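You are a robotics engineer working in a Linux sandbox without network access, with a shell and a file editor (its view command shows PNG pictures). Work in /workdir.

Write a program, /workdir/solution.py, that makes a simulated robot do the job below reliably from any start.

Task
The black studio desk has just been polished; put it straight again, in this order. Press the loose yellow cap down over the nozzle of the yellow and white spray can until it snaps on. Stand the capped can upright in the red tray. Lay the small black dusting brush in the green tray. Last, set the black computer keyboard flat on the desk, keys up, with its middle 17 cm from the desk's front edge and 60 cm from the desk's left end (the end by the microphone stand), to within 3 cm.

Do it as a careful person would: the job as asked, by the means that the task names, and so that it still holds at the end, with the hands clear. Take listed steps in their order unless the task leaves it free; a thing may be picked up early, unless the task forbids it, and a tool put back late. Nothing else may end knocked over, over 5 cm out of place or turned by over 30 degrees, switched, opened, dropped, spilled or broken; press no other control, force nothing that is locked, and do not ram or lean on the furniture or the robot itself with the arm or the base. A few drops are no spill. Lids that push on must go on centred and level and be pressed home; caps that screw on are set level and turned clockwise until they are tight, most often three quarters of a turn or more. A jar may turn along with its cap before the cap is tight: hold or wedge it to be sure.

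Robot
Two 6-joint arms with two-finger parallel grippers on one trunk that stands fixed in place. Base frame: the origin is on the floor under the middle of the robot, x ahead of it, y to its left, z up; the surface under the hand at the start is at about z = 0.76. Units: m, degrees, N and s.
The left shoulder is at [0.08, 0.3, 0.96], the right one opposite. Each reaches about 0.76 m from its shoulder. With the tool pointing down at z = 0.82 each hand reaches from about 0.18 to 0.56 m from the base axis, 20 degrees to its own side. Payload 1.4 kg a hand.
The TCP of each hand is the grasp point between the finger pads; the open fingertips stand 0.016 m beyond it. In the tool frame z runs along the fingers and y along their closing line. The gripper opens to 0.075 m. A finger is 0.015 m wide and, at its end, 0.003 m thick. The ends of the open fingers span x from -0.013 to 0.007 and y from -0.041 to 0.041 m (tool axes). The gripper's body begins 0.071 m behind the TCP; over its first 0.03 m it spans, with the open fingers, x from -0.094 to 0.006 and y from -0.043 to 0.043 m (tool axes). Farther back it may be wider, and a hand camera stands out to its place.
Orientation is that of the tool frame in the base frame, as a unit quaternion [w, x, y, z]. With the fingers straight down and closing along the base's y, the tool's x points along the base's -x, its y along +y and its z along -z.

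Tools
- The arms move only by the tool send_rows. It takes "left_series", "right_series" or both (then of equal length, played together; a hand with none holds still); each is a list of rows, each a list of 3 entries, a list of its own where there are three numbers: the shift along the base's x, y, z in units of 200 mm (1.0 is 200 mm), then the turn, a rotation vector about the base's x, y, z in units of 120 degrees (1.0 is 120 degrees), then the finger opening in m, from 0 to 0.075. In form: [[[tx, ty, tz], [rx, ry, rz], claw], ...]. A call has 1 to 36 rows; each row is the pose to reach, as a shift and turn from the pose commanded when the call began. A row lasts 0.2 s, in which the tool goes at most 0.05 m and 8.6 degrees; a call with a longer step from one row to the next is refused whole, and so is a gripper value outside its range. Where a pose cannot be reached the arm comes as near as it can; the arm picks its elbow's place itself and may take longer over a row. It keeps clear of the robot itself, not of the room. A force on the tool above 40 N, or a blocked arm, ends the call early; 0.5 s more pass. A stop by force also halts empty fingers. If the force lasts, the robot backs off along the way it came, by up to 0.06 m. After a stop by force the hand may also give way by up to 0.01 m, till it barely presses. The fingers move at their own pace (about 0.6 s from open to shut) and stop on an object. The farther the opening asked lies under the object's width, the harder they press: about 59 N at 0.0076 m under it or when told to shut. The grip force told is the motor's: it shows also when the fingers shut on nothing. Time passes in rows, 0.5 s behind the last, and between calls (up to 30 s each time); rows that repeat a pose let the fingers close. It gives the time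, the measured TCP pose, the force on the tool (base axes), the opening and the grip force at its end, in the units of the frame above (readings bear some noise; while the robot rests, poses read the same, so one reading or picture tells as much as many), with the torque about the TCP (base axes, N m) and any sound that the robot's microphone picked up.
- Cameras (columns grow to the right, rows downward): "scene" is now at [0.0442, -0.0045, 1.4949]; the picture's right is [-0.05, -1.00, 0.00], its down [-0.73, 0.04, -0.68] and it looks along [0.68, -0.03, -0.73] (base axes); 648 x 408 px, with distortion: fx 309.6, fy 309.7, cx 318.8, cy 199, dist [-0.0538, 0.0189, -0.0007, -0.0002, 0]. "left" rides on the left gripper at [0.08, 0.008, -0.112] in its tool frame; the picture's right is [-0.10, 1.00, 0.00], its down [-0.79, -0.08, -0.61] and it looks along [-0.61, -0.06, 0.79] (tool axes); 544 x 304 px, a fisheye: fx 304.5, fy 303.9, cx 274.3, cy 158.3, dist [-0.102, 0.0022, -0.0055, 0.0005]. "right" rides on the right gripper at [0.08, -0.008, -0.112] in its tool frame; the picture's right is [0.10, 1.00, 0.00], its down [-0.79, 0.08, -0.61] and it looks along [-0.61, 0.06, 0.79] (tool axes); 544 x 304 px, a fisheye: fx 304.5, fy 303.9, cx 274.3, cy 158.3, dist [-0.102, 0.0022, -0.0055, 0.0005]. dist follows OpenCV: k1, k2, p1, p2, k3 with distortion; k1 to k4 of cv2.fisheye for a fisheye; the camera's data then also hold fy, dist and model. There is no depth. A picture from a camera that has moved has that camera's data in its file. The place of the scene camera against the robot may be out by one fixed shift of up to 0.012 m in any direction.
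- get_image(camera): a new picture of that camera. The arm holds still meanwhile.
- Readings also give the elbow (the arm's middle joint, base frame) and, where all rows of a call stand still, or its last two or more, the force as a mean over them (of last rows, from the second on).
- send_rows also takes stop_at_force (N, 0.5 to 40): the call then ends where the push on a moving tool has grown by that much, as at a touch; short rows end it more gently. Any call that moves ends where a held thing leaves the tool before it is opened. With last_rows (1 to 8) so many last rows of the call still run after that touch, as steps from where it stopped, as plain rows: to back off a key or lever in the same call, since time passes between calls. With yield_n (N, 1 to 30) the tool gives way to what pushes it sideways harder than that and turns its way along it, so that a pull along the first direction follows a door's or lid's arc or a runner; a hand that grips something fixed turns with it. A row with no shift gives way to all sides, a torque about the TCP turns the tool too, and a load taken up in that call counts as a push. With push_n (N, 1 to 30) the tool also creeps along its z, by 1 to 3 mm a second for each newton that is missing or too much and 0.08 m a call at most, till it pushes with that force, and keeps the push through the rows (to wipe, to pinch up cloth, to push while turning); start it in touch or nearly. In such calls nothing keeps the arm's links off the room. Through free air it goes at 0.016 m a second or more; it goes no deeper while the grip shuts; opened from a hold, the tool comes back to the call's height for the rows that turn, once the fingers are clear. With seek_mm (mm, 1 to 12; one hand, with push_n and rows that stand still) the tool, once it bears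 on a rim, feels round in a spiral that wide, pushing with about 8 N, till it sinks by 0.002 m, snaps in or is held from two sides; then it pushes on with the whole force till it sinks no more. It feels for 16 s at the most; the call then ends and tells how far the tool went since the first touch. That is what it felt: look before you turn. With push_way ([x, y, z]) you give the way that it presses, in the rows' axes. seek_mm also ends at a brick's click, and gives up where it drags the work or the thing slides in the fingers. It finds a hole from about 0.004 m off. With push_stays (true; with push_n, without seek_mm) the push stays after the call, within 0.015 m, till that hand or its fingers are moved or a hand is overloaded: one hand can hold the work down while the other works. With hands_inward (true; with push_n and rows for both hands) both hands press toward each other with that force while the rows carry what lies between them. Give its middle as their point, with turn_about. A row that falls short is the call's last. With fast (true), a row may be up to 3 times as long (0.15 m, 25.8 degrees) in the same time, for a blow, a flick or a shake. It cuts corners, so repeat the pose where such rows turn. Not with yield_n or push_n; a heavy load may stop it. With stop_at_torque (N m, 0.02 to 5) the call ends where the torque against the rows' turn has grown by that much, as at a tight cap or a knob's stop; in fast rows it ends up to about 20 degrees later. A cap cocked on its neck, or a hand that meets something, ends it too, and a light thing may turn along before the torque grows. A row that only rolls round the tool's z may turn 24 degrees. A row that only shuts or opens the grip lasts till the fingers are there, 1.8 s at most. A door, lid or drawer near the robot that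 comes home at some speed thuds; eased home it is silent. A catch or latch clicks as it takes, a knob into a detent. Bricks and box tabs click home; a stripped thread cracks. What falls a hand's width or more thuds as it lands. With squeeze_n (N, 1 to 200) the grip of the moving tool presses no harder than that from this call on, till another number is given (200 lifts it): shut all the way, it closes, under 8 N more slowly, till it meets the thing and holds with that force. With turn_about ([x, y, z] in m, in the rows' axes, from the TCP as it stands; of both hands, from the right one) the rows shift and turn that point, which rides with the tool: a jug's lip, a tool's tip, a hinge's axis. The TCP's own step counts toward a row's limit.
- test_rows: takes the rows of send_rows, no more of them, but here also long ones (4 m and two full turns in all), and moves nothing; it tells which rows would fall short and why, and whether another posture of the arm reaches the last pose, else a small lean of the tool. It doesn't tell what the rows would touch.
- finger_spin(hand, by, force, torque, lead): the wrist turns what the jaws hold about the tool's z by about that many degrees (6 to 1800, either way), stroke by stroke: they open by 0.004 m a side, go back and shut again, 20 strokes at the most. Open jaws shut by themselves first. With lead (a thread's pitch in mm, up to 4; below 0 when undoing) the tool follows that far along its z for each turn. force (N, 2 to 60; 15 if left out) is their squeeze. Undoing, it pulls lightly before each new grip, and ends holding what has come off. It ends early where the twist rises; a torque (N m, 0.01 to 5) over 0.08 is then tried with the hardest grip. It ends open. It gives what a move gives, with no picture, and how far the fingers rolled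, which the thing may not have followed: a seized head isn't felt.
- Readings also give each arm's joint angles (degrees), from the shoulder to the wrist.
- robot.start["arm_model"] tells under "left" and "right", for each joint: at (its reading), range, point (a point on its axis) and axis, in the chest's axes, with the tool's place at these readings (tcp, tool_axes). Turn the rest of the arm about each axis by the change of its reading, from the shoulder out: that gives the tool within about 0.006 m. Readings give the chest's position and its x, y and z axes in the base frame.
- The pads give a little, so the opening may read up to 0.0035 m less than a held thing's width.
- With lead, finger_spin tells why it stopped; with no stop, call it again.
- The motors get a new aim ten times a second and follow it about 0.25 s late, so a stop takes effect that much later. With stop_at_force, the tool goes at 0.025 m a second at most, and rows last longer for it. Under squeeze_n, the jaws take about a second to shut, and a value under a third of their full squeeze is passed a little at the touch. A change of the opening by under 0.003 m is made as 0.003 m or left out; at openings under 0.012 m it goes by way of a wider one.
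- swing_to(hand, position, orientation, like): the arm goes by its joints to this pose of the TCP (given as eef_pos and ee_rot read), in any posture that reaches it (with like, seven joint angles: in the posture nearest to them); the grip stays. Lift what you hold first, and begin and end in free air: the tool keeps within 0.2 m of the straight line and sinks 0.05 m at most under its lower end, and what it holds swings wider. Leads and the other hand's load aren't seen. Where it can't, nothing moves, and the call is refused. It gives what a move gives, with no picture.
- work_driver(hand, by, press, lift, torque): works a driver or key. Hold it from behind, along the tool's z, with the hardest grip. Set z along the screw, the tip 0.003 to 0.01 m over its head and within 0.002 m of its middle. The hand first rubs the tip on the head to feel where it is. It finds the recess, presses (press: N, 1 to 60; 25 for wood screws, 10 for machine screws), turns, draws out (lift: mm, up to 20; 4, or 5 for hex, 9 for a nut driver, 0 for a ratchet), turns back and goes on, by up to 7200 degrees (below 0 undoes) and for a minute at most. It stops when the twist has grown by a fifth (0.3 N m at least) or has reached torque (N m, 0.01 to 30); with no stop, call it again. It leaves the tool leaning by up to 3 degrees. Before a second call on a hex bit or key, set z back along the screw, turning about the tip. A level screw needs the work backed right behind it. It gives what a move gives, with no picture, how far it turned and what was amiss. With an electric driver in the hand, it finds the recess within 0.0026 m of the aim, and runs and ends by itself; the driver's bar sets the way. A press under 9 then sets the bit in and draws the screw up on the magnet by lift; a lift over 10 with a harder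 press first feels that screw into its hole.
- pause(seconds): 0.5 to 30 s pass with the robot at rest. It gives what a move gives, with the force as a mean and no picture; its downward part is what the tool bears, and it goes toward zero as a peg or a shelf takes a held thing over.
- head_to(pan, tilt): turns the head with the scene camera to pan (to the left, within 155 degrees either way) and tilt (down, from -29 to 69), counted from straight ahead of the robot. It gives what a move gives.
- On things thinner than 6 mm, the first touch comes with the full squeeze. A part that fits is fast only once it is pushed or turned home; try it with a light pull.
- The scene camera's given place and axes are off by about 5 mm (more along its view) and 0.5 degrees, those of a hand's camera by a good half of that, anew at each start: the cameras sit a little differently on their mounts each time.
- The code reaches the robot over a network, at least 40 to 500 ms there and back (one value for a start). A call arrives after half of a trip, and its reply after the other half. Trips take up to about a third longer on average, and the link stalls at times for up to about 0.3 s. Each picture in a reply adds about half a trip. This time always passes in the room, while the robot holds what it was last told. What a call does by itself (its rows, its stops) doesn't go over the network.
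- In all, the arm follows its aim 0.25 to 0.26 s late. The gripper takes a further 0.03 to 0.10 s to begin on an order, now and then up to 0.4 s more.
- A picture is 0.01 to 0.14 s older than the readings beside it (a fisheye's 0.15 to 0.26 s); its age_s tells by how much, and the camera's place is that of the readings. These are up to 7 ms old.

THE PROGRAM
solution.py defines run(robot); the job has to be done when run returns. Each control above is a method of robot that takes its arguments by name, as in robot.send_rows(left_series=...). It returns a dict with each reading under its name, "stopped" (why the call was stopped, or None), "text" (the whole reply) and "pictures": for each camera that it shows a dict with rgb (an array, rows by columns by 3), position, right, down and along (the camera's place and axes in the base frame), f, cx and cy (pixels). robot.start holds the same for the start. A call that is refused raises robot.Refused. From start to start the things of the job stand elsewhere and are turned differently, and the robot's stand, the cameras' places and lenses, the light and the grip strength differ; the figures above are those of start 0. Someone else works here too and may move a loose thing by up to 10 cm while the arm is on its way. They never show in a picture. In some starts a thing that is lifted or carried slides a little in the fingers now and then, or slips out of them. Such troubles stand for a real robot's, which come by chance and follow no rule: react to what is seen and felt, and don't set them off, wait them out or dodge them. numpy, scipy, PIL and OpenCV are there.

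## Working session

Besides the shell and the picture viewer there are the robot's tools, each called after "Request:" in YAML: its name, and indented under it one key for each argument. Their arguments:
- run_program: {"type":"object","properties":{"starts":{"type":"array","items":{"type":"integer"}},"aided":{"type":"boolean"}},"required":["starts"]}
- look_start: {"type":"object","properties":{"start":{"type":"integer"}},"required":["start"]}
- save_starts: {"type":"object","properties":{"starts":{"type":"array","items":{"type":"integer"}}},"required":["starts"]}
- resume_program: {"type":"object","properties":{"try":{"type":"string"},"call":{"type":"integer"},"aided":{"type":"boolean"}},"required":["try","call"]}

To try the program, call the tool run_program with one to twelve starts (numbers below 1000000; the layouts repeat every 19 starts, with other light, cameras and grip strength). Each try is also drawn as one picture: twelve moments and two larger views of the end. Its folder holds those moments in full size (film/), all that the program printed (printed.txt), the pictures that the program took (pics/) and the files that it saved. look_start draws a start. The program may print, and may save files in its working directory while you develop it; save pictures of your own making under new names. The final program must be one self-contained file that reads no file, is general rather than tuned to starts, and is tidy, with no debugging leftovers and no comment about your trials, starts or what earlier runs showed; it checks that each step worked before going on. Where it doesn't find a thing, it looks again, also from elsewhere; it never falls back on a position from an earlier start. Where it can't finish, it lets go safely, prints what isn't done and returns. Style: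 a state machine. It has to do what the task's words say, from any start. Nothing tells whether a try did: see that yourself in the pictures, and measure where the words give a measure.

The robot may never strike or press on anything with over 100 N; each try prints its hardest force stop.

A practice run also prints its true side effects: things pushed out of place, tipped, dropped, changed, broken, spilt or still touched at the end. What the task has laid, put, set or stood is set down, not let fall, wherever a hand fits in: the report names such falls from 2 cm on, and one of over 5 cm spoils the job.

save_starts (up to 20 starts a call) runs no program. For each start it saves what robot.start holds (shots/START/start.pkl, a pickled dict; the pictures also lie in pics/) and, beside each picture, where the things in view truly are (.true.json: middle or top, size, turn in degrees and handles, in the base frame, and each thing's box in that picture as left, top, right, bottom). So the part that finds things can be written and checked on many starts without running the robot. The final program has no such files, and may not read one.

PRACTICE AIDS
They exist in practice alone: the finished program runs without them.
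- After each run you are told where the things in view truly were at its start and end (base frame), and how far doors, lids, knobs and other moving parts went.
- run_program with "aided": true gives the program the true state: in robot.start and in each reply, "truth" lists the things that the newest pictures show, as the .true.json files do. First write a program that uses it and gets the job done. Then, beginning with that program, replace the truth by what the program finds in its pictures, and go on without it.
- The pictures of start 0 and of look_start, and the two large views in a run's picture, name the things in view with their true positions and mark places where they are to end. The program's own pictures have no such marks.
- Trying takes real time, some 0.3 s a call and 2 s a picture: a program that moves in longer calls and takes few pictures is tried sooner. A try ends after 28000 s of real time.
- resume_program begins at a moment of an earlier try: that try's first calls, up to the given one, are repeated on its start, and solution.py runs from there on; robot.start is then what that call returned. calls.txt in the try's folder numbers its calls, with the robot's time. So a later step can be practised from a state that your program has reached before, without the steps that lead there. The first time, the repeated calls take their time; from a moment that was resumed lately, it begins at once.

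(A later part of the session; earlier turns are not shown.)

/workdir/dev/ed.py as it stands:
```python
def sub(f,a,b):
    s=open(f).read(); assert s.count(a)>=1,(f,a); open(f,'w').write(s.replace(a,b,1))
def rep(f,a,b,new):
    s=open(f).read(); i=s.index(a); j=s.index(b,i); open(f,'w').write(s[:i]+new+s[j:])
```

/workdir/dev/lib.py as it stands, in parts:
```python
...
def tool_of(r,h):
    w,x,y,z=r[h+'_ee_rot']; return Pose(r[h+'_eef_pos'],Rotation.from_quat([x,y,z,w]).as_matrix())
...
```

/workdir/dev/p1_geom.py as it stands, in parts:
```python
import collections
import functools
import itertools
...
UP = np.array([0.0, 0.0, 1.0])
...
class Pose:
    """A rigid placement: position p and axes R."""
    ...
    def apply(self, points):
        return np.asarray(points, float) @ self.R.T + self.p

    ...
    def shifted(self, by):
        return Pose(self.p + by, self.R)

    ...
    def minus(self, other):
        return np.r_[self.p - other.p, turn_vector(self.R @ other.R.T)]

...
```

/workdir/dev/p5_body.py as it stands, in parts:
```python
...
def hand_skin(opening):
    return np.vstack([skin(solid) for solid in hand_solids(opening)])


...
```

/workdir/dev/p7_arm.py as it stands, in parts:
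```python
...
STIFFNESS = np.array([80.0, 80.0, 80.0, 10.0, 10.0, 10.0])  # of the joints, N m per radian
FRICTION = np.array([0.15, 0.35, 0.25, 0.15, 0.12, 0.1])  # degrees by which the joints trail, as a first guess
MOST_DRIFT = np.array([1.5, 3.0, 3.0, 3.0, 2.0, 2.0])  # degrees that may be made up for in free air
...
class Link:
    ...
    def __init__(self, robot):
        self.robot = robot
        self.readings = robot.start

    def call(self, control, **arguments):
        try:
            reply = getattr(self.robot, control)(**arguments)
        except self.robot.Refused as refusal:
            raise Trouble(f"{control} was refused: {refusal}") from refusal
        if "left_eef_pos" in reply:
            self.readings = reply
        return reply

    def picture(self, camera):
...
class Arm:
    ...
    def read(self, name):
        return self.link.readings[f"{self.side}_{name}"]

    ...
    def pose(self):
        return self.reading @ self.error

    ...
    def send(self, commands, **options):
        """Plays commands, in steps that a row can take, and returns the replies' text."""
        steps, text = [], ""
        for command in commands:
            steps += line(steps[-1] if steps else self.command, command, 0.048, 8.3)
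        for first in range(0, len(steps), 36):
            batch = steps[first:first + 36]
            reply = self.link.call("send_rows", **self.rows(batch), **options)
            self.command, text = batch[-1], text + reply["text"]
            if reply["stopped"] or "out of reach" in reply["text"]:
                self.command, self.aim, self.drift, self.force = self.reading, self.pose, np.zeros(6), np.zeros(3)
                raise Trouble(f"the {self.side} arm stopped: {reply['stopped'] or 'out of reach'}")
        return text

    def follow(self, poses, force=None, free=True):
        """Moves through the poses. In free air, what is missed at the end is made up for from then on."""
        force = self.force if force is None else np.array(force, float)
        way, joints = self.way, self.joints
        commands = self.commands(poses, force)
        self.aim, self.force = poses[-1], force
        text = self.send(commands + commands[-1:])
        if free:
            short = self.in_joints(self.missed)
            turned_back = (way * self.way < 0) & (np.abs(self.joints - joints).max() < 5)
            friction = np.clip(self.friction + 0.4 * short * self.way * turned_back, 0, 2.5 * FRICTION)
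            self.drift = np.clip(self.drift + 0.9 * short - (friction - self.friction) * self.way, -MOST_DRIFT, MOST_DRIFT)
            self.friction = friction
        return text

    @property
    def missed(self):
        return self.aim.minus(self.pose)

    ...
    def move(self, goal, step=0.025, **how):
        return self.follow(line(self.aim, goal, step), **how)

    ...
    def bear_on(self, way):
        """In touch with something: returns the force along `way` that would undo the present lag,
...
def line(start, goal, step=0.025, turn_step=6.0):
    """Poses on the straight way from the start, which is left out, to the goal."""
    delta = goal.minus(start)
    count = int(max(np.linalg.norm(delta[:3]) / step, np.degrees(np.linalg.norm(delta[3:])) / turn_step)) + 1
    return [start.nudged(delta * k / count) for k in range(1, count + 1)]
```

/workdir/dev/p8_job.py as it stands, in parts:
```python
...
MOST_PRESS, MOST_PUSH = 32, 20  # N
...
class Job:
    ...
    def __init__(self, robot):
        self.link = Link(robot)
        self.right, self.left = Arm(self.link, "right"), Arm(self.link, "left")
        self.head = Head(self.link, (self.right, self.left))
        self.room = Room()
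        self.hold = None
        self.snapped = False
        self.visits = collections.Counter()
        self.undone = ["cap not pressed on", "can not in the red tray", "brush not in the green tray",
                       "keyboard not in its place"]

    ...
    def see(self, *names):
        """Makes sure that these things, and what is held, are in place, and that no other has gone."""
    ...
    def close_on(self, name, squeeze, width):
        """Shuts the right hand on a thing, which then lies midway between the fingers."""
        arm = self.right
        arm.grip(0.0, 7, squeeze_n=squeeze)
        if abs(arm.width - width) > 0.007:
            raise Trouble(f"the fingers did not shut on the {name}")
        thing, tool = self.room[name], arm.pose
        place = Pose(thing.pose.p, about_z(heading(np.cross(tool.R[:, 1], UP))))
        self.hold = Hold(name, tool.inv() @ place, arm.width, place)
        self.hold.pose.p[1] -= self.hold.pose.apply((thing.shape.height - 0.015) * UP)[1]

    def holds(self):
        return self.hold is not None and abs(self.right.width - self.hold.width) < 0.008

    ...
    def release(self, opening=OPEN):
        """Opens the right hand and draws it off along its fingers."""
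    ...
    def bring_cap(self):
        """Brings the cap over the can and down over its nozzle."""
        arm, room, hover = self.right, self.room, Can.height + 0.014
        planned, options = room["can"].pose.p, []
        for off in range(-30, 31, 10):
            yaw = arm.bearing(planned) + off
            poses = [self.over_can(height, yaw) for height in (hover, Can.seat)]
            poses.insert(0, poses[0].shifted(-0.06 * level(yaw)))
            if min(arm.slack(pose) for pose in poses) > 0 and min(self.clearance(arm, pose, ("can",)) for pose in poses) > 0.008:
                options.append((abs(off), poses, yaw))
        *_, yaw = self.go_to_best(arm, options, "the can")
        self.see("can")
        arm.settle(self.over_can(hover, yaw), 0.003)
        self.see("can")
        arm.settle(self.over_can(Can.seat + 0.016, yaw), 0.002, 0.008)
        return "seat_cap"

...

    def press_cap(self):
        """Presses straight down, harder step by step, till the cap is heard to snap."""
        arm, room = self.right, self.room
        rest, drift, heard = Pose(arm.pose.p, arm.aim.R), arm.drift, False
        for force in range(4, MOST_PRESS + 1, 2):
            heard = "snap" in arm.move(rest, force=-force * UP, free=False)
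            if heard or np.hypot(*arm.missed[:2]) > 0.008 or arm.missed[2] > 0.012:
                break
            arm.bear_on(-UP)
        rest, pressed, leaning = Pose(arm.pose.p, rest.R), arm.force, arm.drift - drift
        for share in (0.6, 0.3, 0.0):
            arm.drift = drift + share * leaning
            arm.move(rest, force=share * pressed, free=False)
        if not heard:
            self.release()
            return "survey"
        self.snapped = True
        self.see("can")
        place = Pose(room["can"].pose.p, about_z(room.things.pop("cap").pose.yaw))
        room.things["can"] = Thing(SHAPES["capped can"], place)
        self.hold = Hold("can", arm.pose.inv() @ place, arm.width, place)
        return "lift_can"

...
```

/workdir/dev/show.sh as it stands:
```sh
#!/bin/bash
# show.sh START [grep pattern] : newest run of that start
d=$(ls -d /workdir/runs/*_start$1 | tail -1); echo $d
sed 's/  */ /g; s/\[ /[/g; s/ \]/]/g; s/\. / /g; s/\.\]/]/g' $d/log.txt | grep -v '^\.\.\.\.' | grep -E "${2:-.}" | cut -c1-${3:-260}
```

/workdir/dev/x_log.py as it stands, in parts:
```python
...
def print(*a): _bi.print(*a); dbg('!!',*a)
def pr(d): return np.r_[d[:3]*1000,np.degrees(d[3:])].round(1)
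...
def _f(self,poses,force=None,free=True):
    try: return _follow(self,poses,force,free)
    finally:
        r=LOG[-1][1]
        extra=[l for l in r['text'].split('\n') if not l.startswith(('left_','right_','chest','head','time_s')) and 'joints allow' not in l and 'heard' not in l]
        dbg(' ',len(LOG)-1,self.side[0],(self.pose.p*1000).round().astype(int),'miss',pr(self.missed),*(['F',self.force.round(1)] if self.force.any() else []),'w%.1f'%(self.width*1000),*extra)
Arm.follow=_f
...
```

```bash
cd /workdir/dev && grep -l blocked /workdir/runs/00*/printed.txt; for f in $(grep -l blocked /workdir/runs/00*/printed.txt); do echo $f; grep -B7 -A1 blocked $f | cut -c1-230 | head -24; done; ls; ls /workdir/runs
```

```text
/workdir/runs/005_start0/printed.txt
/workdir/runs/006_start0/printed.txt
/workdir/runs/005_start0/printed.txt
     [('furni', [0.552, -0.023, 0.857], 0), ('lid', [0.552, -0.022, 0.951], 1)]
2 push 8 t 32.1 [ 0.5615 -0.0141  0.9543] off [ 9.6  6.2 -0.6  2.4 -4.  -0. ] F [3.6, 1.7, 6.1] w 0.0562 18.1
    q [30.9, 42.1, 0.0, 60.4, 35.4, 93.8, -1.7]
     [('furni', [0.557, -0.019, 0.859], 4), ('lid', [0.561, -0.016, 0.952], 2)]
4 push 14 t 35.6 [ 0.5822 -0.0011  0.9518] off [ 30.3  19.2  -3.1   6.6 -11.    0. ] F [2.0, 0.6, 9.7] w 0.0559 17.2
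    q [31.0, 41.2, 0.0, 67.0, 21.6, 93.8, -1.7]
     [('furni', [0.569, -0.012, 0.861], 11), ('lid', [0.583, -0.002, 0.953], 9)]
6 push 20 t 39.5 [0.6161 0.019  0.9506] off [ 64.2  39.3  -4.3  13.  -21.7  -0.1] F [-0.5, 0.0, -0.2] w 0.0556 16.0 stops so far: 1 stopped in row 14 (right hand): the arm was blocked; the commanded pose is now the measured one
    q [31.0, 43.4, 0.0, 72.3, 1.7, 93.9, -1.7]
/workdir/runs/006_start0/printed.txt
13 F 18 t 39.5 [ 0.5491 -0.0209  0.9471] off [ 51.7  29.9  97.4  10.4 -17.   -0.3] F [-3.6, -3.2, 16.4] w 0.0562 18.0
    drift [-2.8 -0.6 -7.8 -0.1  0.9 -0. ] dq [ 0.1  7.5  3.6  9.   0.1 -0.2] [0.31, 0.1, 0.07]
14 F 20 t 40.7 [ 0.5489 -0.0211  0.9463] off [ 57.8  33.8 106.9  11.7 -19.   -0.4] F [-4.7, -3.5, 18.6] w 0.0562 18.8
    drift [-3.  -0.8 -8.6  0.1  0.6 -0.1] dq [ 0.2  8.6  3.5 10.1  0.2 -0.3] [0.31, 0.0, 0.07]
     [('furni', [0.552, -0.023, 0.858], 0), ('lid', [0.552, -0.022, 0.95], 0)]
16 F 23 t 41.9 [ 0.5485 -0.0221  0.9433] off [ 68.   39.3 118.   13.2 -21.3  -0.5] F [-2.3, -1.8, 22.4] w 0.0562 18.8
    drift [ -3.4  -1.8 -11.6  -0.3   1.2  -0.1] dq [ 0.3  9.6  4.4 11.2  0.2 -0.4] [0.27, 0.0, 0.03]
17 F 26 t 44.1 [ 0.5571 -0.0167  0.9413] off [ 87.4  50.9 130.1  16.7 -25.6  -1.1] F [2.2, 0.7, 1.8] w 0.0556 13.8 stops so far: 1 stopped in row 3 (right hand): the arm was blocked (hand on something outside); the commanded pose 
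    drift [  5.2   3.6 -13.6   1.6  -0.5  -0.3] dq [ 0.5 10.3  4.6 15.6  0.8 -1. ] [0.07, -0.13, 0.0]
base.py
build.sh
e1.py
e2.py
e3.py
e4.py
ed.py
lib.py
mont.py
mv.py
old_p8.py
p1_geom.py
p2_vision.py
p3_shapes.py
p4_find.py
p5_body.py
p6_room.py
p7_arm.py
p8_job.py
rp.py
show.sh
t1.py
t10.py
t11.py
t12.py
t13.py
t14.py
t15.py
t16.py
t17.py
t18.py
t19.py
t2.py
t20.py
t21.py
t22.py
t23.py
t24.py
t3.py
t30.py
t31.py
t32.py
t33.py
t34.py
t35.py
t36.py
t4.py
t5.py
t6.py
t7.py
t8.py
t9.py
x_arm.py
x_dbg.py
x_log.py
002_start0
003_start0
004_start0
005_start0
006_start0
007_start0
007_start1
007_start10
007_start13
007_start16
007_start17
007_start2
007_start3
007_start4
007_start5
007_start6
007_start7
008_start6
009_start6
010_start0
011_start0
012_start0
```

```bash
cd /workdir/dev && python - <<'EOF'
from ed import *
sub('p7_arm.py','np.array([0.15, 0.35, 0.25, 0.15, 0.12, 0.1])','np.array([0.12, 0.2, 0.15, 0.12, 0.1, 0.08])')
sub('p7_arm.py','0, 2.5 * FRICTION)','0, 4 * FRICTION)')
sub('p7_arm.py','''        self.readings = robot.start
''','''        self.readings = robot.start
        self.heard_snap = False
''')
sub('p7_arm.py','''            self.readings = reply
''','''            self.readings = reply
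        self.heard_snap |= any(row.startswith("heard") and "snap" in row for row in reply["text"].splitlines())
''')
sub('p7_arm.py','''"""Plays commands, in steps that a row can take, and returns the replies' text."""
        steps, text = [], ""''','''"""Plays commands, in steps that a row can take."""
        steps = []''')
sub('p7_arm.py','self.command, text = batch[-1], text + reply["text"]','self.command = batch[-1]')
sub('p7_arm.py','''out of reach'}")
        return text
''','''out of reach'}")
''')
sub('p7_arm.py','        text = self.send(commands','        self.send(commands')
sub('p7_arm.py','''            self.friction = friction
        return text
''','''            self.friction = friction
''')
sub('p7_arm.py','        return self.follow(line(self.aim, goal, step), **how)','        self.follow(line(self.aim, goal, step), **how)')
rep('p8_job.py','    def press_cap(self):','        self.see("can")\n        place = Pose','''    def press_cap(self):
        """Presses straight down, harder step by step, till the cap is heard to snap."""
        arm, room = self.right, self.room
        rest, drift = Pose(arm.pose.p, arm.aim.R), arm.drift
        with contextlib.suppress(Trouble):
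            for force in range(4, MOST_PRESS + 1, 2):
                arm.move(rest, force=-force * UP, free=False)
                if self.link.heard_snap or np.hypot(*arm.missed[:2]) > 0.008 or arm.missed[2] > 0.012:
                    break
                arm.bear_on(-UP)
            pressed, leaning = arm.force, arm.drift - drift
            for share in (0.6, 0.3, 0.0):
                arm.drift = drift + share * leaning
                arm.move(rest.shifted(-0.002 * UP), force=share * pressed, free=False)
        arm.drift = drift
        if not self.link.heard_snap:
            self.release()
            return "survey"
''')
s=open('p8_job.py').read()
s=s.replace('        self.snapped = False\n        self.visits','        self.visits').replace('self.snapped','self.link.heard_snap')
s=s.replace('''        arm = self.right
        if self.holds():
            self.hold.setbacks''','''        arm = self.right
        if self.held == "cap" and self.link.heard_snap:
            self.release()
        if self.holds():
            self.hold.setbacks''')
open('p8_job.py','w').write(s)
sub('p1_geom.py','import functools','import contextlib\nimport functools')
sub('x_log.py',"'w%.1f'%(self.width*1000),*extra)","*(['ft',self.read('ft_force'),'lag',pr(np.r_[np.linalg.norm(self.command.minus(self.reading)[:3]),0,0,np.linalg.norm(self.command.minus(self.reading)[3:])])[[0,3]]] if np.linalg.norm(self.force)>3.5 else []),'w%.1f'%(self.width*1000),*extra)")
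sub('x_log.py',"'chest','head','time_s'","'chest','head','time_s','stop'")
EOF
./build.sh p8_job.py x_log.py x_dbg.py
```

```text
(no output)
```

Request:
run_program:
  starts: [1,2,3,4]

```text
start 1: the program ran to its end; ended at 533 s after 311 calls; force stops 7, the hardest at 53 N; side effects: none; picture: runs/013_start1/film.png
truly, at the start (base frame, m): furniture polish can middle [0.481, -0.136, 0.857], turned 95.0 degrees; reject tray top [0.53, -0.23, 0.763], turned -90.0 degrees; dusting brush middle [0.336, -0.289, 0.777], turned -139.0 degrees; tested tray top [0.48, -0.35, 0.763], turned 0.0 degrees; computer keyboard middle [0.429, 0.331, 0.768], turned -91.0 degrees; studio desk middle [0.71, -0.622, 0.384], turned -90.0 degrees; right shift key middle [0.4, 0.287, 0.784], slid to -0.0 (shut 0.0, open 0.004); menu key middle [0.381, 0.297, 0.784], slid to -0.0 (shut 0.0, open 0.004); slash key middle [0.4, 0.322, 0.784], slid to -0.0 (shut 0.0, open 0.004); quote key middle [0.419, 0.312, 0.784], slid to -0.0 (shut 0.0, open 0.004); function key middle [0.381, 0.32, 0.784], slid to -0.0 (shut 0.0, open 0.004); enter key middle [0.418, 0.282, 0.784], slid to -0.0 (shut 0.0, open 0.004); right control key middle [0.381, 0.273, 0.784], slid to -0.0 (shut 0.0, open 0.004); semicolon key middle [0.419, 0.331, 0.784], slid to -0.0 (shut 0.0, open 0.004); close bracket key middle [0.437, 0.298, 0.784], slid to -0.0 (shut 0.0, open 0.004); period key middle [0.4, 0.341, 0.784], slid to -0.0 (shut 0.0, open 0.004)
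truly, at the end (base frame, m): furniture polish can middle [0.533, -0.23, 0.86], turned 93.0 degrees; reject tray top [0.53, -0.23, 0.763], turned -90.0 degrees; dusting brush middle [0.485, -0.35, 0.78], turned -180.0 degrees; tested tray top [0.478, -0.35, 0.763], turned 1.0 degrees; computer keyboard middle [0.432, 0.21, 0.768], turned -88.0 degrees; studio desk middle [0.71, -0.622, 0.384], turned -90.0 degrees; microfiber cloth middle [0.418, -0.552, 0.763], its own corners [[0.308, -0.459, 0.763], [0.324, -0.656, 0.763], [0.521, -0.641, 0.766], [0.506, -0.445, 0.763]], 100% lying open; tested tray middle [0.478, -0.35, 0.772], turned 1.0 degrees; lid middle [0.533, -0.23, 0.953], turned -55.0 degrees; metronome rod middle [0.56, -0.625, 0.877], turned to 0.0 degrees (shut 0.0, open 22.0); metronome middle [0.599, -0.625, 0.86], turned -90.0 degrees; wireless mouse middle [0.62, -0.4, 0.779], turned -90.0 degrees; reject tray middle [0.53, -0.23, 0.772], turned -90.0 degrees; control key middle [0.378, 0.407, 0.784], slid to -0.0 (shut 0.0, open 0.004); system key middle [0.379, 0.383, 0.784], slid to -0.0 (shut 0.0, open 0.004); charging plug middle [0.599, -0.253, 0.763], turned -100.0 degrees
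truly, parts that move: right shift key slides from 0 (shut) to 4 (open) mm: -0 at the start, -0 to -0 on the way, -0 at the end; menu key slides from 0 (shut) to 4 (open) mm: -0 at the start, -0 to -0 on the way, -0 at the end; slash key slides from 0 (shut) to 4 (open) mm: -0 at the start, -0 to -0 on the way, -0 at the end; quote key slides from 0 (shut) to 4 (open) mm: -0 at the start, -0 to -0 on the way, -0 at the end; function key slides from 0 (shut) to 4 (open) mm: -0 at the start, -0 to -0 on the way, -0 at the end; enter key slides from 0 (shut) to 4 (open) mm: -0 at the start, -0 to -0 on the way, -0 at the end; right control key slides from 0 (shut) to 4 (open) mm: -0 at the start, -0 to -0 on the way, -0 at the end; semicolon key slides from 0 (shut) to 4 (open) mm: -0 at the start, -0 to -0 on the way, -0 at the end
take_brush: the brush is not where it should be
lay_brush: the brush does not go down into the green tray
lay_brush: the brush does not go down into the green tray
shift_keyboard: the left arm stopped: stopped in row 6 (left hand): the force on the tool passed its limit at 47 N (the readings are from after the stop); the commanded pose is now the measured one
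shift_keyboard: the left arm stopped: stopped in row 6 (left hand): the force on the tool passed its limit at 53 N (the readings are from after the stop); the commanded pose is now the measured one
shift_keyboard: the left arm stopped: stopped in row 6 (left hand): the force on the tool passed its limit at 48 N (the readings are from after the stop); the commanded pose is now the measured one
shift_keyboard: the left arm stopped: stopped in row 6 (left hand): the force on the tool passed its limit at 53 N (the readings are from after the stop); the commanded pose is now the measured one
shift_keyboard: the left arm stopped: stopped in row 6 (left hand): the force on the tool passed its limit at 49 N (the readings are from after the stop); the commanded pose is now the measured one
shift_keyboard: the left arm stopped: stopped in row 6 (left hand): the force on the tool passed its limit at 51 N (the readings are from after the stop); the commanded pose is now the measured one
shift_keyboard: the left arm stopped: stopped in row 6 (left hand): the force on the tool passed its limit at 52 N (the readings are from after the stop); the commanded pose is now the measured one
Not done: keyboard not in its place

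start 2: the program ran to its end; ended at 27 s after 19 calls; force stops 0; side effects: none; picture: runs/013_start2/film.png
truly, at the start (base frame, m): furniture polish can middle [0.415, -0.179, 0.857], turned 170.0 degrees; reject tray top [0.53, -0.23, 0.763], turned -90.0 degrees; dusting brush middle [0.349, -0.367, 0.777], turned -175.0 degrees; tested tray top [0.48, -0.35, 0.763], turned 0.0 degrees; computer keyboard middle [0.384, 0.269, 0.768], turned -91.0 degrees; studio desk middle [0.71, -0.622, 0.384], turned -90.0 degrees; o key middle [0.393, 0.292, 0.784], slid to -0.0 (shut 0.0, open 0.004); nine key middle [0.412, 0.301, 0.784], slid to -0.0 (shut 0.0, open 0.004); i key middle [0.393, 0.311, 0.784], slid to -0.0 (shut 0.0, open 0.004); zero key middle [0.411, 0.283, 0.784], slid to -0.0 (shut 0.0, open 0.004); p key middle [0.393, 0.274, 0.784], slid to -0.0 (shut 0.0, open 0.004); k key middle [0.374, 0.307, 0.784], slid to -0.0 (shut 0.0, open 0.004); eight key middle [0.412, 0.32, 0.784], slid to -0.0 (shut 0.0, open 0.004); l key middle [0.374, 0.288, 0.784], slid to -0.0 (shut 0.0, open 0.004); u key middle [0.393, 0.33, 0.784], slid to -0.0 (shut 0.0, open 0.004); minus key middle [0.411, 0.264, 0.784], slid to -0.0 (shut 0.0, open 0.004)
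truly, at the end (base frame, m): furniture polish can middle [0.415, -0.179, 0.857], turned 170.0 degrees; reject tray top [0.53, -0.23, 0.763], turned -90.0 degrees; dusting brush middle [0.349, -0.367, 0.777], turned -175.0 degrees; tested tray top [0.48, -0.35, 0.763], turned 0.0 degrees; computer keyboard middle [0.384, 0.269, 0.768], turned -91.0 degrees; studio desk middle [0.71, -0.622, 0.384], turned -90.0 degrees; lid middle [0.4, -0.1, 0.786], turned -90.0 degrees; keypad plus key middle [0.38, 0.068, 0.784], slid to -0.0 (shut 0.0, open 0.004); keypad enter key middle [0.343, 0.069, 0.784], slid to -0.0 (shut 0.0, open 0.004); keypad minus key middle [0.408, 0.068, 0.784], slid to -0.0 (shut 0.0, open 0.004); keypad six key middle [0.371, 0.087, 0.784], slid to -0.0 (shut 0.0, open 0.004); keypad nine key middle [0.39, 0.087, 0.784], slid to -0.0 (shut 0.0, open 0.004); keypad three key middle [0.353, 0.087, 0.784], slid to -0.0 (shut 0.0, open 0.004); keypad star key middle [0.409, 0.086, 0.784], slid to -0.0 (shut 0.0, open 0.004); keypad period key middle [0.334, 0.087, 0.784], slid to -0.0 (shut 0.0, open 0.004); keypad five key middle [0.372, 0.106, 0.784], slid to -0.0 (shut 0.0, open 0.004)
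truly, parts that move: o key slides from 0 (shut) to 4 (open) mm: -0 at the start, -0 to -0 on the way, -0 at the end; nine key slides from 0 (shut) to 4 (open) mm: -0 at the start, -0 to -0 on the way, -0 at the end; i key slides from 0 (shut) to 4 (open) mm: -0 at the start, -0 to -0 on the way, -0 at the end; zero key slides from 0 (shut) to 4 (open) mm: -0 at the start, -0 to -0 on the way, -0 at the end; p key slides from 0 (shut) to 4 (open) mm: -0 at the start, -0 to -0 on the way, -0 at the end; k key slides from 0 (shut) to 4 (open) mm: -0 at the start, -0 to -0 on the way, -0 at the end; eight key slides from 0 (shut) to 4 (open) mm: -0 at the start, -0 to -0 on the way, -0 at the end; l key slides from 0 (shut) to 4 (open) mm: -0 at the start, -0 to -0 on the way, -0 at the end
take_cap: the cap is not where it should be
survey: no clear way to the side
survey: no clear way to the side
survey: no clear way to the side
survey: no clear way to the side
survey: no clear way to the side
survey: no clear way to the side
survey: no clear way to the side
survey: no clear way to the side
survey: no clear way to the side
survey: no clear way to the side
survey: no clear way to the side
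survey: no clear way to the side
survey: no clear way to the side
survey: no clear way to the side
survey: no clear way to the side
survey: no clear way to the side
give_up: no clear way to the side
Not done: cap not pressed on; can not in the red tray; brush not in the green tray; keyboard not in its place

start 3: the program ran to its end; ended at 257 s after 209 calls; force stops 0; side effects: none; picture: runs/013_start3/film.png
truly, at the start (base frame, m): furniture polish can middle [0.544, -0.053, 0.857], turned 57.0 degrees; reject tray top [0.58, -0.18, 0.763], turned -90.0 degrees; dusting brush middle [0.394, -0.326, 0.777], turned -93.0 degrees; tested tray top [0.53, -0.3, 0.763], turned 0.0 degrees; computer keyboard middle [0.483, 0.425, 0.768], turned -91.0 degrees; studio desk middle [0.76, -0.572, 0.384], turned -90.0 degrees; right key middle [0.434, 0.304, 0.784], slid to -0.0 (shut 0.0, open 0.004); down key middle [0.434, 0.323, 0.784], slid to -0.0 (shut 0.0, open 0.004); keypad zero key middle [0.433, 0.271, 0.784], slid to -0.0 (shut 0.0, open 0.004); left key middle [0.434, 0.342, 0.784], slid to -0.0 (shut 0.0, open 0.004); keypad one key middle [0.452, 0.28, 0.784], slid to -0.0 (shut 0.0, open 0.004); up key middle [0.453, 0.323, 0.784], slid to -0.0 (shut 0.0, open 0.004); keypad two key middle [0.452, 0.262, 0.784], slid to -0.0 (shut 0.0, open 0.004); keypad period key middle [0.433, 0.243, 0.784], slid to -0.0 (shut 0.0, open 0.004); keypad four key middle [0.471, 0.28, 0.784], slid to -0.0 (shut 0.0, open 0.004); right control key middle [0.435, 0.367, 0.784], slid to -0.0 (shut 0.0, open 0.004)
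truly, at the end (base frame, m): furniture polish can middle [0.544, -0.055, 0.857], turned 54.0 degrees; reject tray top [0.58, -0.18, 0.763], turned -90.0 degrees; dusting brush middle [0.394, -0.326, 0.777], turned -93.0 degrees; tested tray top [0.53, -0.3, 0.763], turned 0.0 degrees; computer keyboard middle [0.483, 0.425, 0.768], turned -91.0 degrees; studio desk middle [0.76, -0.572, 0.384], turned -90.0 degrees; microfiber cloth middle [0.468, -0.502, 0.763], its own corners [[0.358, -0.409, 0.763], [0.374, -0.606, 0.763], [0.571, -0.591, 0.766], [0.556, -0.395, 0.763]], 100% lying open; metronome weight middle [0.61, -0.575, 0.902], slid to 0.04 (shut 0.0, open 0.075); metronome rod middle [0.61, -0.575, 0.877], turned to 0.0 degrees (shut 0.0, open 22.0); tested tray middle [0.53, -0.3, 0.772], turned 0.0 degrees; metronome middle [0.649, -0.575, 0.86], turned -90.0 degrees; lid middle [0.437, -0.129, 0.786], turned -22.0 degrees; wireless mouse middle [0.67, -0.35, 0.779], turned -90.0 degrees; alt key middle [0.438, 0.578, 0.784], slid to -0.0 (shut 0.0, open 0.004); system key middle [0.438, 0.601, 0.784], slid to -0.0 (shut 0.0, open 0.004); space bar middle [0.437, 0.507, 0.784], slid to -0.0 (shut 0.0, open 0.004)
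truly, parts that move: right key slides from 0 (shut) to 4 (open) mm: -0 at the start, -0 to -0 on the way, -0 at the end; down key slides from 0 (shut) to 4 (open) mm: -0 at the start, -0 to -0 on the way, -0 at the end; keypad zero key slides from 0 (shut) to 4 (open) mm: -0 at the start, -0 to -0 on the way, -0 at the end; left key slides from 0 (shut) to 4 (open) mm: -0 at the start, -0 to -0 on the way, -0 at the end; keypad one key slides from 0 (shut) to 4 (open) mm: -0 at the start, -0 to -0 on the way, -0 at the end; up key slides from 0 (shut) to 4 (open) mm: -0 at the start, -0 to -0 on the way, -0 at the end; keypad two key slides from 0 (shut) to 4 (open) mm: -0 at the start, -0 to -0 on the way, -0 at the end; keypad period key slides from 0 (shut) to 4 (open) mm: -0 at the start, -0 to -0 on the way, -0 at the end
bring_cap: the right arm cannot reach
bring_cap: no clear way to the can
bring_cap: no clear way to the can
bring_cap: no clear way to the can
bring_cap: the right arm cannot reach
bring_cap: the right arm cannot reach
bring_cap: no clear way to the can
Not done: cap not pressed on; can not in the red tray; brush not in the green tray; keyboard not in its place

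start 4: the program ran to its end; ended at 241 s after 179 calls; force stops 0; side effects: none; picture: runs/013_start4/film.png
truly, at the start (base frame, m): furniture polish can middle [0.474, -0.115, 0.857], turned 51.0 degrees; reject tray top [0.48, -0.23, 0.763], turned -90.0 degrees; dusting brush middle [0.295, -0.258, 0.777], turned 131.0 degrees; tested tray top [0.43, -0.35, 0.763], turned 0.0 degrees; computer keyboard middle [0.393, 0.314, 0.768], turned -91.0 degrees; studio desk middle [0.66, -0.622, 0.384], turned -90.0 degrees; open bracket key middle [0.401, 0.3, 0.784], slid to -0.0 (shut 0.0, open 0.004); quote key middle [0.383, 0.295, 0.784], slid to -0.0 (shut 0.0, open 0.004); p key middle [0.402, 0.319, 0.784], slid to -0.0 (shut 0.0, open 0.004); semicolon key middle [0.383, 0.314, 0.784], slid to -0.0 (shut 0.0, open 0.004); close bracket key middle [0.401, 0.281, 0.784], slid to -0.0 (shut 0.0, open 0.004); minus key middle [0.42, 0.309, 0.784], slid to -0.0 (shut 0.0, open 0.004); equals key middle [0.42, 0.29, 0.784], slid to -0.0 (shut 0.0, open 0.004); slash key middle [0.364, 0.305, 0.784], slid to -0.0 (shut 0.0, open 0.004); l key middle [0.383, 0.333, 0.784], slid to -0.0 (shut 0.0, open 0.004); zero key middle [0.42, 0.328, 0.784], slid to -0.0 (shut 0.0, open 0.004)
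truly, at the end (base frame, m): furniture polish can middle [0.479, -0.23, 0.86], turned 51.0 degrees; reject tray top [0.48, -0.23, 0.763], turned -90.0 degrees; dusting brush middle [0.295, -0.258, 0.777], turned 131.0 degrees; tested tray top [0.43, -0.35, 0.763], turned 0.0 degrees; computer keyboard middle [0.393, 0.314, 0.768], turned -91.0 degrees; studio desk middle [0.66, -0.622, 0.384], turned -90.0 degrees; microfiber cloth middle [0.368, -0.552, 0.763], its own corners [[0.258, -0.459, 0.763], [0.274, -0.656, 0.763], [0.471, -0.641, 0.766], [0.456, -0.445, 0.763]], 100% lying open; metronome weight middle [0.51, -0.625, 0.902], slid to 0.04 (shut 0.0, open 0.075); tested tray middle [0.43, -0.35, 0.772], turned 0.0 degrees; metronome rod middle [0.51, -0.625, 0.877], turned to 0.0 degrees (shut 0.0, open 22.0); lid middle [0.479, -0.23, 0.953], turned -73.0 degrees; metronome middle [0.549, -0.625, 0.86], turned -90.0 degrees; wireless mouse middle [0.57, -0.4, 0.779], turned -90.0 degrees; control key middle [0.348, 0.513, 0.784], slid to -0.0 (shut 0.0, open 0.004); reject tray middle [0.48, -0.23, 0.772], turned -90.0 degrees; system key middle [0.348, 0.49, 0.784], slid to -0.0 (shut 0.0, open 0.004)
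truly, parts that move: open bracket key slides from 0 (shut) to 4 (open) mm: -0 at the start, -0 to -0 on the way, -0 at the end; quote key slides from 0 (shut) to 4 (open) mm: -0 at the start, -0 to -0 on the way, -0 at the end; p key slides from 0 (shut) to 4 (open) mm: -0 at the start, -0 to -0 on the way, -0 at the end; semicolon key slides from 0 (shut) to 4 (open) mm: -0 at the start, -0 to -0 on the way, -0 at the end; close bracket key slides from 0 (shut) to 4 (open) mm: -0 at the start, -0 to -0 on the way, -0 at the end; minus key slides from 0 (shut) to 4 (open) mm: -0 at the start, -0 to -0 on the way, -0 at the end; equals key slides from 0 (shut) to 4 (open) mm: -0 at the start, -0 to -0 on the way, -0 at the end; slash key slides from 0 (shut) to 4 (open) mm: -0 at the start, -0 to -0 on the way, -0 at the end
take_brush: the brush is not where it should be
take_brush: the brush is not where it should be
take_brush: the brush is not where it should be
take_brush: the brush is not where it should be
take_brush: the brush is not where it should be
take_brush: the brush is not where it should be
take_brush: the brush is not where it should be
take_brush: the brush is not where it should be
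Not done: brush not in the green tray; keyboard not in its place
```

```bash
cd /workdir/dev && for s in 1 4; do ./show.sh $s . 150 | grep -B2 -A1 "heard: snap"; done; ./show.sh 1 . 170 | awk '/== take_brush/{f=1} f' | grep -v "^ S" | head -100
```

```text
 57 r [479 -135 947] miss [4.5 2.7 6.7 0.4 -1 0.1] F [-0 -0 -20] ft [0.0, 0.2, 18.0] lag [116.6 23.4] w55.4
 58 r [479 -134 946] miss [5.1 2 7.5 0.8 -1.7 -0.1] F [-0 -0 -22] ft [-0.5, -0.8, 18.2] lag [123.5 24.9] w55.4
 ** 59 ['heard: snap']
 59 r [476 -136 937] miss [7.9 3.7 16.5 1.3 -3.1 0.1] F [-0 -0 -24] ft [2.6, -0.5, 19.8] lag [126.9 26] w55.1
 55 r [474 -115 950] miss [0.1 0.4 1.5 0.1 -0.2 0.1] F [-0 -0 -10] ft [2.1, 0.5, 10.0] lag [38.8 7.6] w55.4
 56 r [474 -114 949] miss [0.7 -0 1.8 0.1 -0.3 -0.1] F [-0 -0 -12] ft [0.4, 0.0, 10.3] lag [46.5 9.1] w55.4
 ** 57 ['heard: snap']
 57 r [474 -115 949] miss [0.8 0.6 2.4 0.3 -0.4 -0] F [-0 -0 -14] ft [-0.6, -0.3, 12.3] lag [53.7 10.5] w55.4
== take_brush 88 t 123.1
 90 r [309 -310 838] miss [-1 0.5 -1.2 -0.3 0.2 0.4] w55.1
 L 92 err [0 0.7 0.8 0.1 0.4 -2.5] can [538 -229 760] 1.0/0.0 red [531 -227 760] 1.0/0.5 gre [480 -346 760] 0.0/1.0 bru! [334 -287 760] 0.4/0.0 
!! take_brush: the brush is not where it should be
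== back_off 93 t 134.9
== survey 93 t 134.9
 94 r [320 -449 1002] miss [0.1 -0.9 -1.7 0.1 0 -0.4] w55.1
== take_brush 99 t 147.2
 101 r [373 -258 822] miss [1.4 -0.3 0.6 0.2 -0 0.4] w55.1
 L 103 err [-0.9 1.2 0.9 0.2 1.1 -1.4] can [538 -229 760] 1.0/0.0 red [531 -227 760] 1.0/1.0 gre [481 -346 760] 0.0/1.0 bru [411 -227 760] 1.0/0.9 
 104 r [391 -243 835] miss [-0.8 -1.6 -0.8 -0.2 0.3 -0.4] w55.1
 105 r [399 -240 812] miss [0.7 2.9 1.2 0 -0 0.1] w55.1
 106 r [404 -237 815] miss [-4.2 -0.2 -2.2 -0 0.7 -0.1] w55.1
 107 r [394 -237 810] miss [5.3 0.3 3 0.1 -0.9 -0.1] w55.1
 108 r [399 -237 813] miss [0.5 -0.4 0.5 -0.3 -0.1 -0.1] w55.1
 L 110 err [-0.8 0 2.8 0.6 0.5 -1.4] can [537 -227 760] 1.0/1.0 red [531 -228 760] 1.0/0.9 gre [481 -347 760] 0.0/1.0 bru [411 -228 760] 0.0/0.8 
 111 r [411 -228 787] miss [0.8 -0.4 0.1 0 -0.2 0] w55.1
 L 113 err [-0.9 -1.2 1.3 0.5 0.8 -1.4] can [537 -227 760] 1.0/1.0 red [531 -228 760] 1.0/0.9 gre [481 -347 760] 0.0/1.0 bru [411 -229 760] 0.0/0.8 
 115 r [410 -230 830] miss [1.8 -0.1 3.3 0 -0.5 -0] w27.4
 L 117 err [-0.7 -1.4 2.5 0.3 0.9 -1.6] can [537 -227 760] 1.0/1.0 red [531 -228 760] 1.0/1.0 gre [481 -347 760] 1.0/1.0 bru [408 -230 807] 0.0/1.0 tilt 3.7 inhand [11.7 
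== lay_brush 118 t 175.5
 119 r [483 -346 830] miss [0.1 -1.2 -2.7 -0 0.1 -0.2] w27.4
 L 121 err [0.1 2.3 -0.8 0.2 1.6 -2.2] can [536 -227 760] 1.0/1.0 red [532 -227 760] 1.0/0.9 gre [481 -348 760] 0.9/1.0 bru [477 -343 809] 0.6/1.0 tilt 1.8 inhand [13 -0.
 122 r [485 -347 818] miss [-1 0.5 0.1 -0 -0.3 0.1] w27.4
 L 124 err [-0.1 1.4 -1.2 0.3 1.4 -2.1] can [535 -227 760] 1.0/1.0 red [533 -227 760] 0.8/1.0 gre [481 -348 760] 1.0/1.0 bru [482 -349 795] 0.5/1.0 tilt 2.6 inhand [12.3 
 125 r [487 -349 800] miss [-3.2 1.2 -2.9 0.3 0.4 0.1] w27.4
 126 r [488 -349 799] miss [-3.6 1 -1.7 0.3 0.9 0] w27.4
 127 r [487 -349 799] miss [-3.3 0.7 -1.7 -0 0.8 -0.3] w27.4
 128 r [487 -348 798] miss [-2.7 -0 -1.6 0.1 0.7 -0.1] w27.4
 129 r [487 -348 798] miss [-2.4 0.1 -1.5 0 0.6 0.1] w27.4
 130 r [487 -349 797] miss [-3 0.8 -9.4 0 0.8 -0] w27.4
 131 r [486 -349 794] miss [-1.9 0.9 -10.1 0.2 0.7 -0] F [-0 -0 -3] w27.4
!! lay_brush: the brush does not go down into the green tray
== back_off 132 t 196.0
 132 r [464 -346 816] miss [21.7 -2.8 18.2 -1 -5.5 0.3] F [-0 -0 -3] w27.4
== survey 133 t 198.2
 134 r [321 -450 1020] miss [2.1 -2.1 -1.2 0.3 -0 -0.5] F [-0 -0 -3] w27.4
== lay_brush 139 t 208.4
 140 r [478 -347 830] miss [-0.9 2.1 -1.9 -0.2 0.2 0.9] F [-0 -0 -3] w27.4
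 L 142 err [0.9 2.1 -1.3 0.8 1.8 -1.7] bru [473 -346 806] 0.7/0.9 tilt 1.7 can [535 -227 760] 1.0/1.0 red [529 -227 760] 1.0/0.8 gre [473 -347 760] 1.0/0.9 inhand [11.8 -
 143 r [479 -348 798] miss [-1.9 1 -0.4 0.2 0.5 -0.1] F [-0 -0 -3] w27.4
 144 r [482 -348 795] miss [-5.4 1.4 -6.6 0.3 1.6 -0.1] F [-0 -0 -3] w27.4
 145 r [482 -348 794] miss [-5.3 0.7 -10.1 0.3 1.6 -0.2] F [-0 -0 -3] w27.4
!! lay_brush: the brush does not go down into the green tray
== back_off 146 t 219.7
 146 r [478 -346 827] miss [3.9 -1.5 6.8 -0.3 -1.2 -0.1] F [-0 -0 -3] w27.4
== survey 147 t 221.9
 148 r [322 -454 1024] miss [0.7 2.1 -4.9 0.7 0.5 0.1] F [-0 -0 -3] w27.4
== lay_brush 153 t 231.7
 154 r [478 -344 827] miss [1.6 -1.3 1.2 0.1 0 0.2] F [-0 -0 -3] w27.4
 L 156 err [1.8 2.7 -1.8 0.9 1.7 -1.5] bru [474 -343 799] 0.3/0.8 tilt 1.6 can [534 -227 760] 1.0/1.0 red [529 -227 760] 0.9/0.8 gre [477 -347 760] 0.9/1.0 inhand [13.2 -
 157 r [482 -347 824] miss [-2.2 -0.5 -1.2 0.1 0.2 -0.4] F [-0 -0 -3] w27.4
 158 r [479 -348 821] miss [1 -0.1 1.8 -0.2 0.1 0] F [-0 -0 -3] w27.4
 L 160 err [2.5 4.3 -1.5 0.7 1.6 -1.7] bru [476 -345 790] 0.9/0.8 tilt 2.5 can [534 -227 760] 1.0/1.0 red [530 -227 760] 0.9/0.9 gre [477 -347 760] 1.0/1.0 inhand [12.9 -
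 161 r [473 -349 822] miss [4.8 -0.2 3 -0.1 -1.1 0.2] F [-0 -0 -3] w27.4
 162 r [477 -349 824] miss [1 -0 1.2 0.2 -0.1 -0] F [-0 -0 -3] w27.4
 L 164 err [3 3.5 -1.1 0.6 1.5 -1.6] bru [474 -348 794] 0.8/0.8 tilt 0.7 can [534 -227 760] 1.0/0.9 red [531 -227 760] 0.8/1.0 gre [476 -348 760] 1.0/1.0 inhand [13.2 -0.
 165 r [478 -350 826] miss [-0.2 -0.1 -1.3 -0 0.1 -0.1] F [-0 -0 -3] w27.4
 L 167 err [3.1 4 -1.6 0.6 1.3 -1.5] bru [476 -347 796] 0.9/0.9 tilt 1.8 can [534 -227 760] 1.0/0.9 red [532 -227 760] 0.9/1.0 gre [476 -348 760] 1.0/1.0 inhand [13 -0.3 
 168 r [478 -351 806] miss [-0.1 -0.3 -2.2 -0 -0.1 0.1] F [-0 -0 -3] w27.4
 169 r [480 -352 800] miss [-1.6 0.4 -5 0 0.3 0] F [-0 -0 -3] w27.4
 170 r [480 -352 800] miss [-1.7 0.3 -8.8 0 0.3 0] F [-0 -0 -3] w27.4
 171 r [481 -352 801] miss [-1.4 0.4 -1.8 -0.2 0.2 -0.3] w27.4
 173 r [468 -360 864] miss [-11.8 1.6 -9.5 -0 2.7 -0.2] w44.6
== survey 174 t 260.1
 175 r [319 -451 1001] miss [0.9 0.6 -1.5 0.3 0.3 -0.1] w44.6
== shift_keyboard 180 t 270.0
 182 l [404 586 845] miss [0.7 -2.3 -3.8 -0.4 0.4 0.3] w0.0
 183 l [405 585 830] miss [-0.5 -1.7 -3.8 -0.2 0.2 -0.1] w0.0
 186 l [403 582 789] miss [1.8 1.5 0.7 0.1 -0.1 -0.1] w0.0
 187 l [407 585 777] miss [-1.8 -1.2 -12 -0.1 0.3 -0.1] w0.0
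 188 l [404 582 779] miss [0.9 0.9 2 0.5 -0.3 -0] w0.0
 189 l [405 583 779] miss [-0.4 0.6 2.6 0.2 0 0.1] w0.0
 190 l [404 582 779] miss [0.6 1.3 2.3 0.3 -0.3 -0] w0.0
 191 l [405 583 779] miss [0.2 -0.1 1.9 -0 -0.2 -0] w0.0
 192 l [403 569 780] miss [1.9 0.8 1.1 0.2 -0.4 -0] w0.0
 193 l [404 563 781] miss [0.6 -8.3 -0.1 -1.2 0.9 -0.3] w0.0
 194 l [404 562 781] miss [0.3 -12.6 0.1 -2.4 0.6 -0.7] F [-0 -0.9 -0.1] w0.0
 195 l [404 561 781] miss [0.6 -13.6 0.5 -2.4 0.3 -0.6] F [-0 -2.3 -0.2] w0.0
 196 l [404 561 781] miss [0.2 -13.4 0.4 -2.4 0.3 -0.6] F [-0 -3.8 -0.3] ft [-2.2, 7.2, 0.6] lag [39 7.3] w0.0
 197 l [408 556 782] miss [-3 -9 -0.8 -2.5 0.3 0.2] F [-0 -5.3 -0.4] ft [0.7, 8.7, -0.4] lag [42.4 8.3] w0.0
 198 l [409 550 783] miss [-4 -8.5 -1.5 -2.2 0.6 -0.1] F [-0 -6.3 -0.5] ft [0.7, 10.8, -0.6] lag [47.6 9.7] w0.0
 199 l [409 544 783] miss [-4.1 -8.1 -1.6 -1.7 0.9 -0.4] F [-0 -7.2 -0.6] ft [2.4, 11.9, -0.5] lag [52.8 10.8] w0.0
 200 l [408 532 782] miss [-3.4 -2.1 -0.8 -0.8 0.8 -0.1] F [-0 -8.2 -0.7] ft [1.1, 11.4, 3.3] lag [52.2 11.2] w0.0
 201 l [407 517 781] miss [-2.3 1.2 -0.2 0.6 0.4 0.1] F [-0 -8.4 -0.7] ft [1.6, 10.1, -0.3] lag [50.1 10.3] w0.0
 202 l [404 503 782] miss [0.3 0.4 -0.3 0.1 0.1 0.1] F [-0 -8.3 -0.7] ft [1.4, 10.1, -0.4] lag [48.8 10.1] w0.0
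 203 l [404 489 782] miss [0.5 -0.7 -0.3 0.2 0 -0.1] F [-0 -8.2 -0.7] ft [1.8, 9.2, -0.3] lag [48.8 9.8] w0.0
 204 l [404 474 782] miss [0.3 1.4 -0.6 0.1 -0.2 0.1] F [-0 -8.3 -0.7] ft [4.2, 11.4, -1.1] lag [46.9 9.7] w0.0
 205 l [404 460 782] miss [0.7 -0.1 -0.7 0.2 -0.1 -0.1] F [-0 -8.2 -0.7] ft [2.5, 9.6, -0.6] lag [46.4 9.3] w0.0
 206 l [404 448 782] miss [-0.2 -1.5 -0.4 -0.5 0.2 0] F [-0 -8.2 -0.7] ft [1.6, 9.9, -0.1] lag [47.1 9.8] w0.0
 207 l [404 437 782] miss [-0.3 -0.7 -0.5 -0 -0.2 -0] F [-0 -8.4 -0.7] ft [1.8, 10.0, -1.3] lag [46.7 9.4] w0.0
 208 l [407 456 836] miss [-2.2 -0.9 -0.8 -0.6 0.6 -0] w0.0
== survey 209 t 324.5
 210 l [61 556 1001] miss [-1.3 3.8 -1.1 0.7 0.4 -0.1] w0.0
== shift_keyboard 214 t 333.1
 217 l [318 244 842] miss [-0.6 -1.7 -1.8 -0.1 0.1 0.2] w0.0
 218 l [315 242 824] miss [1.7 -0.4 1.1 -0.1 -0.1 0.2] w0.0
 221 l [318 240 788] miss [-0.5 1.6 -0.5 0.1 0.2 -0.3] w0.0
 ** 222 stopped in row 6 (left hand): the force on the tool passed its limit at 47 N (the readings are from after the stop); the commanded pose is now the measured one []
 222 l [315 242 778] miss [0 0 0 0 0 0] w0.0
```

```bash
cd /workdir/dev && cat > t37.py <<'EOF'
from lib import *
L=pickle.load(open(glob.glob('/workdir/runs/013_start1')[0]+'/log.pkl','rb'))
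for i in (186,187,221,222):
    r=L[i][1]; T=tool_of(r,'left')
    print(i,T.p,T.R.T.round(2).tolist(),r['left_joint angles'],r['left_ft_force'],r['left_ft_torque'], 'lowest',T.apply(hand_skin(0.0))[:,2].min())
EOF
python t37.py; ./show.sh 1 . 170 | grep -A8 "^ 222 l"; python rp.py 013_start1 113h 117h 124 160
```

```text
186 [0.403  0.5819 0.7886] [[-0.0, -0.99, 0.11], [-1.0, 0.0, 0.0], [-0.0, -0.11, -0.99]] [-45.0, 59.9, 0.0, 59.7, 64.8, 85.7, 44.7] [-3.1, -2.6, 2.2] [0.04, 0.02, 0.0] lowest 0.7713090999482838
187 [0.4066 0.5846 0.7773] [[-0.0, -0.99, 0.1], [-1.0, 0.0, -0.0], [0.0, -0.1, -0.99]] [-45.0, 61.7, 0.0, 58.8, 63.4, 85.6, 44.7] [-0.1, -0.6, 6.9] [0.07, 0.05, 0.01] lowest 0.760031772419996
221 [0.3175 0.2404 0.7883] [[0.05, -1.0, 0.0], [-0.9, -0.04, -0.43], [0.42, 0.02, -0.91]] [5.7, 1.7, 0.0, 161.8, -8.4, 93.4, 97.6] [-0.3, 0.7, 2.8] [0.01, 0.06, -0.05] lowest 0.7725221800068389
222 [0.3145 0.2424 0.7781] [[0.03, -1.0, 0.02], [-0.9, -0.04, -0.43], [0.43, -0.0, -0.9]] [4.3, 5.2, 0.0, 163.5, -14.0, 91.8, 96.0] [-2.4, -0.3, 4.9] [0.08, 0.07, 0.0] lowest 0.7621356912031599
 222 l [315 242 778] miss [0 0 0 0 0 0] w0.0
!! shift_keyboard: the left arm stopped: stopped in row 6 (left hand): the force on the tool passed its limit at 47 N (the readings are from after the stop); the commande
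== back_off 223 t 352.1
== survey 223 t 352.1
 224 l [58 560 999] miss [2.3 -0.3 0.6 -0.3 -0.8 -0.1] w0.0
 S {'desk': (284, 806, 0), 'keyboard': (419, 213, 2), 'can': (534, -228, 151), 'red tray': (527, -227, -89), 'green tray': (477, -345, 1), 'brush': (485, -348, 1)} off [0
== shift_keyboard 228 t 361.8
 231 l [312 241 839] miss [4.8 1.2 0.9 0.2 -1.5 0.1] w0.0
 232 l [316 242 824] miss [1.2 -0 1 0.2 -0.2 0.1] w0.0
```

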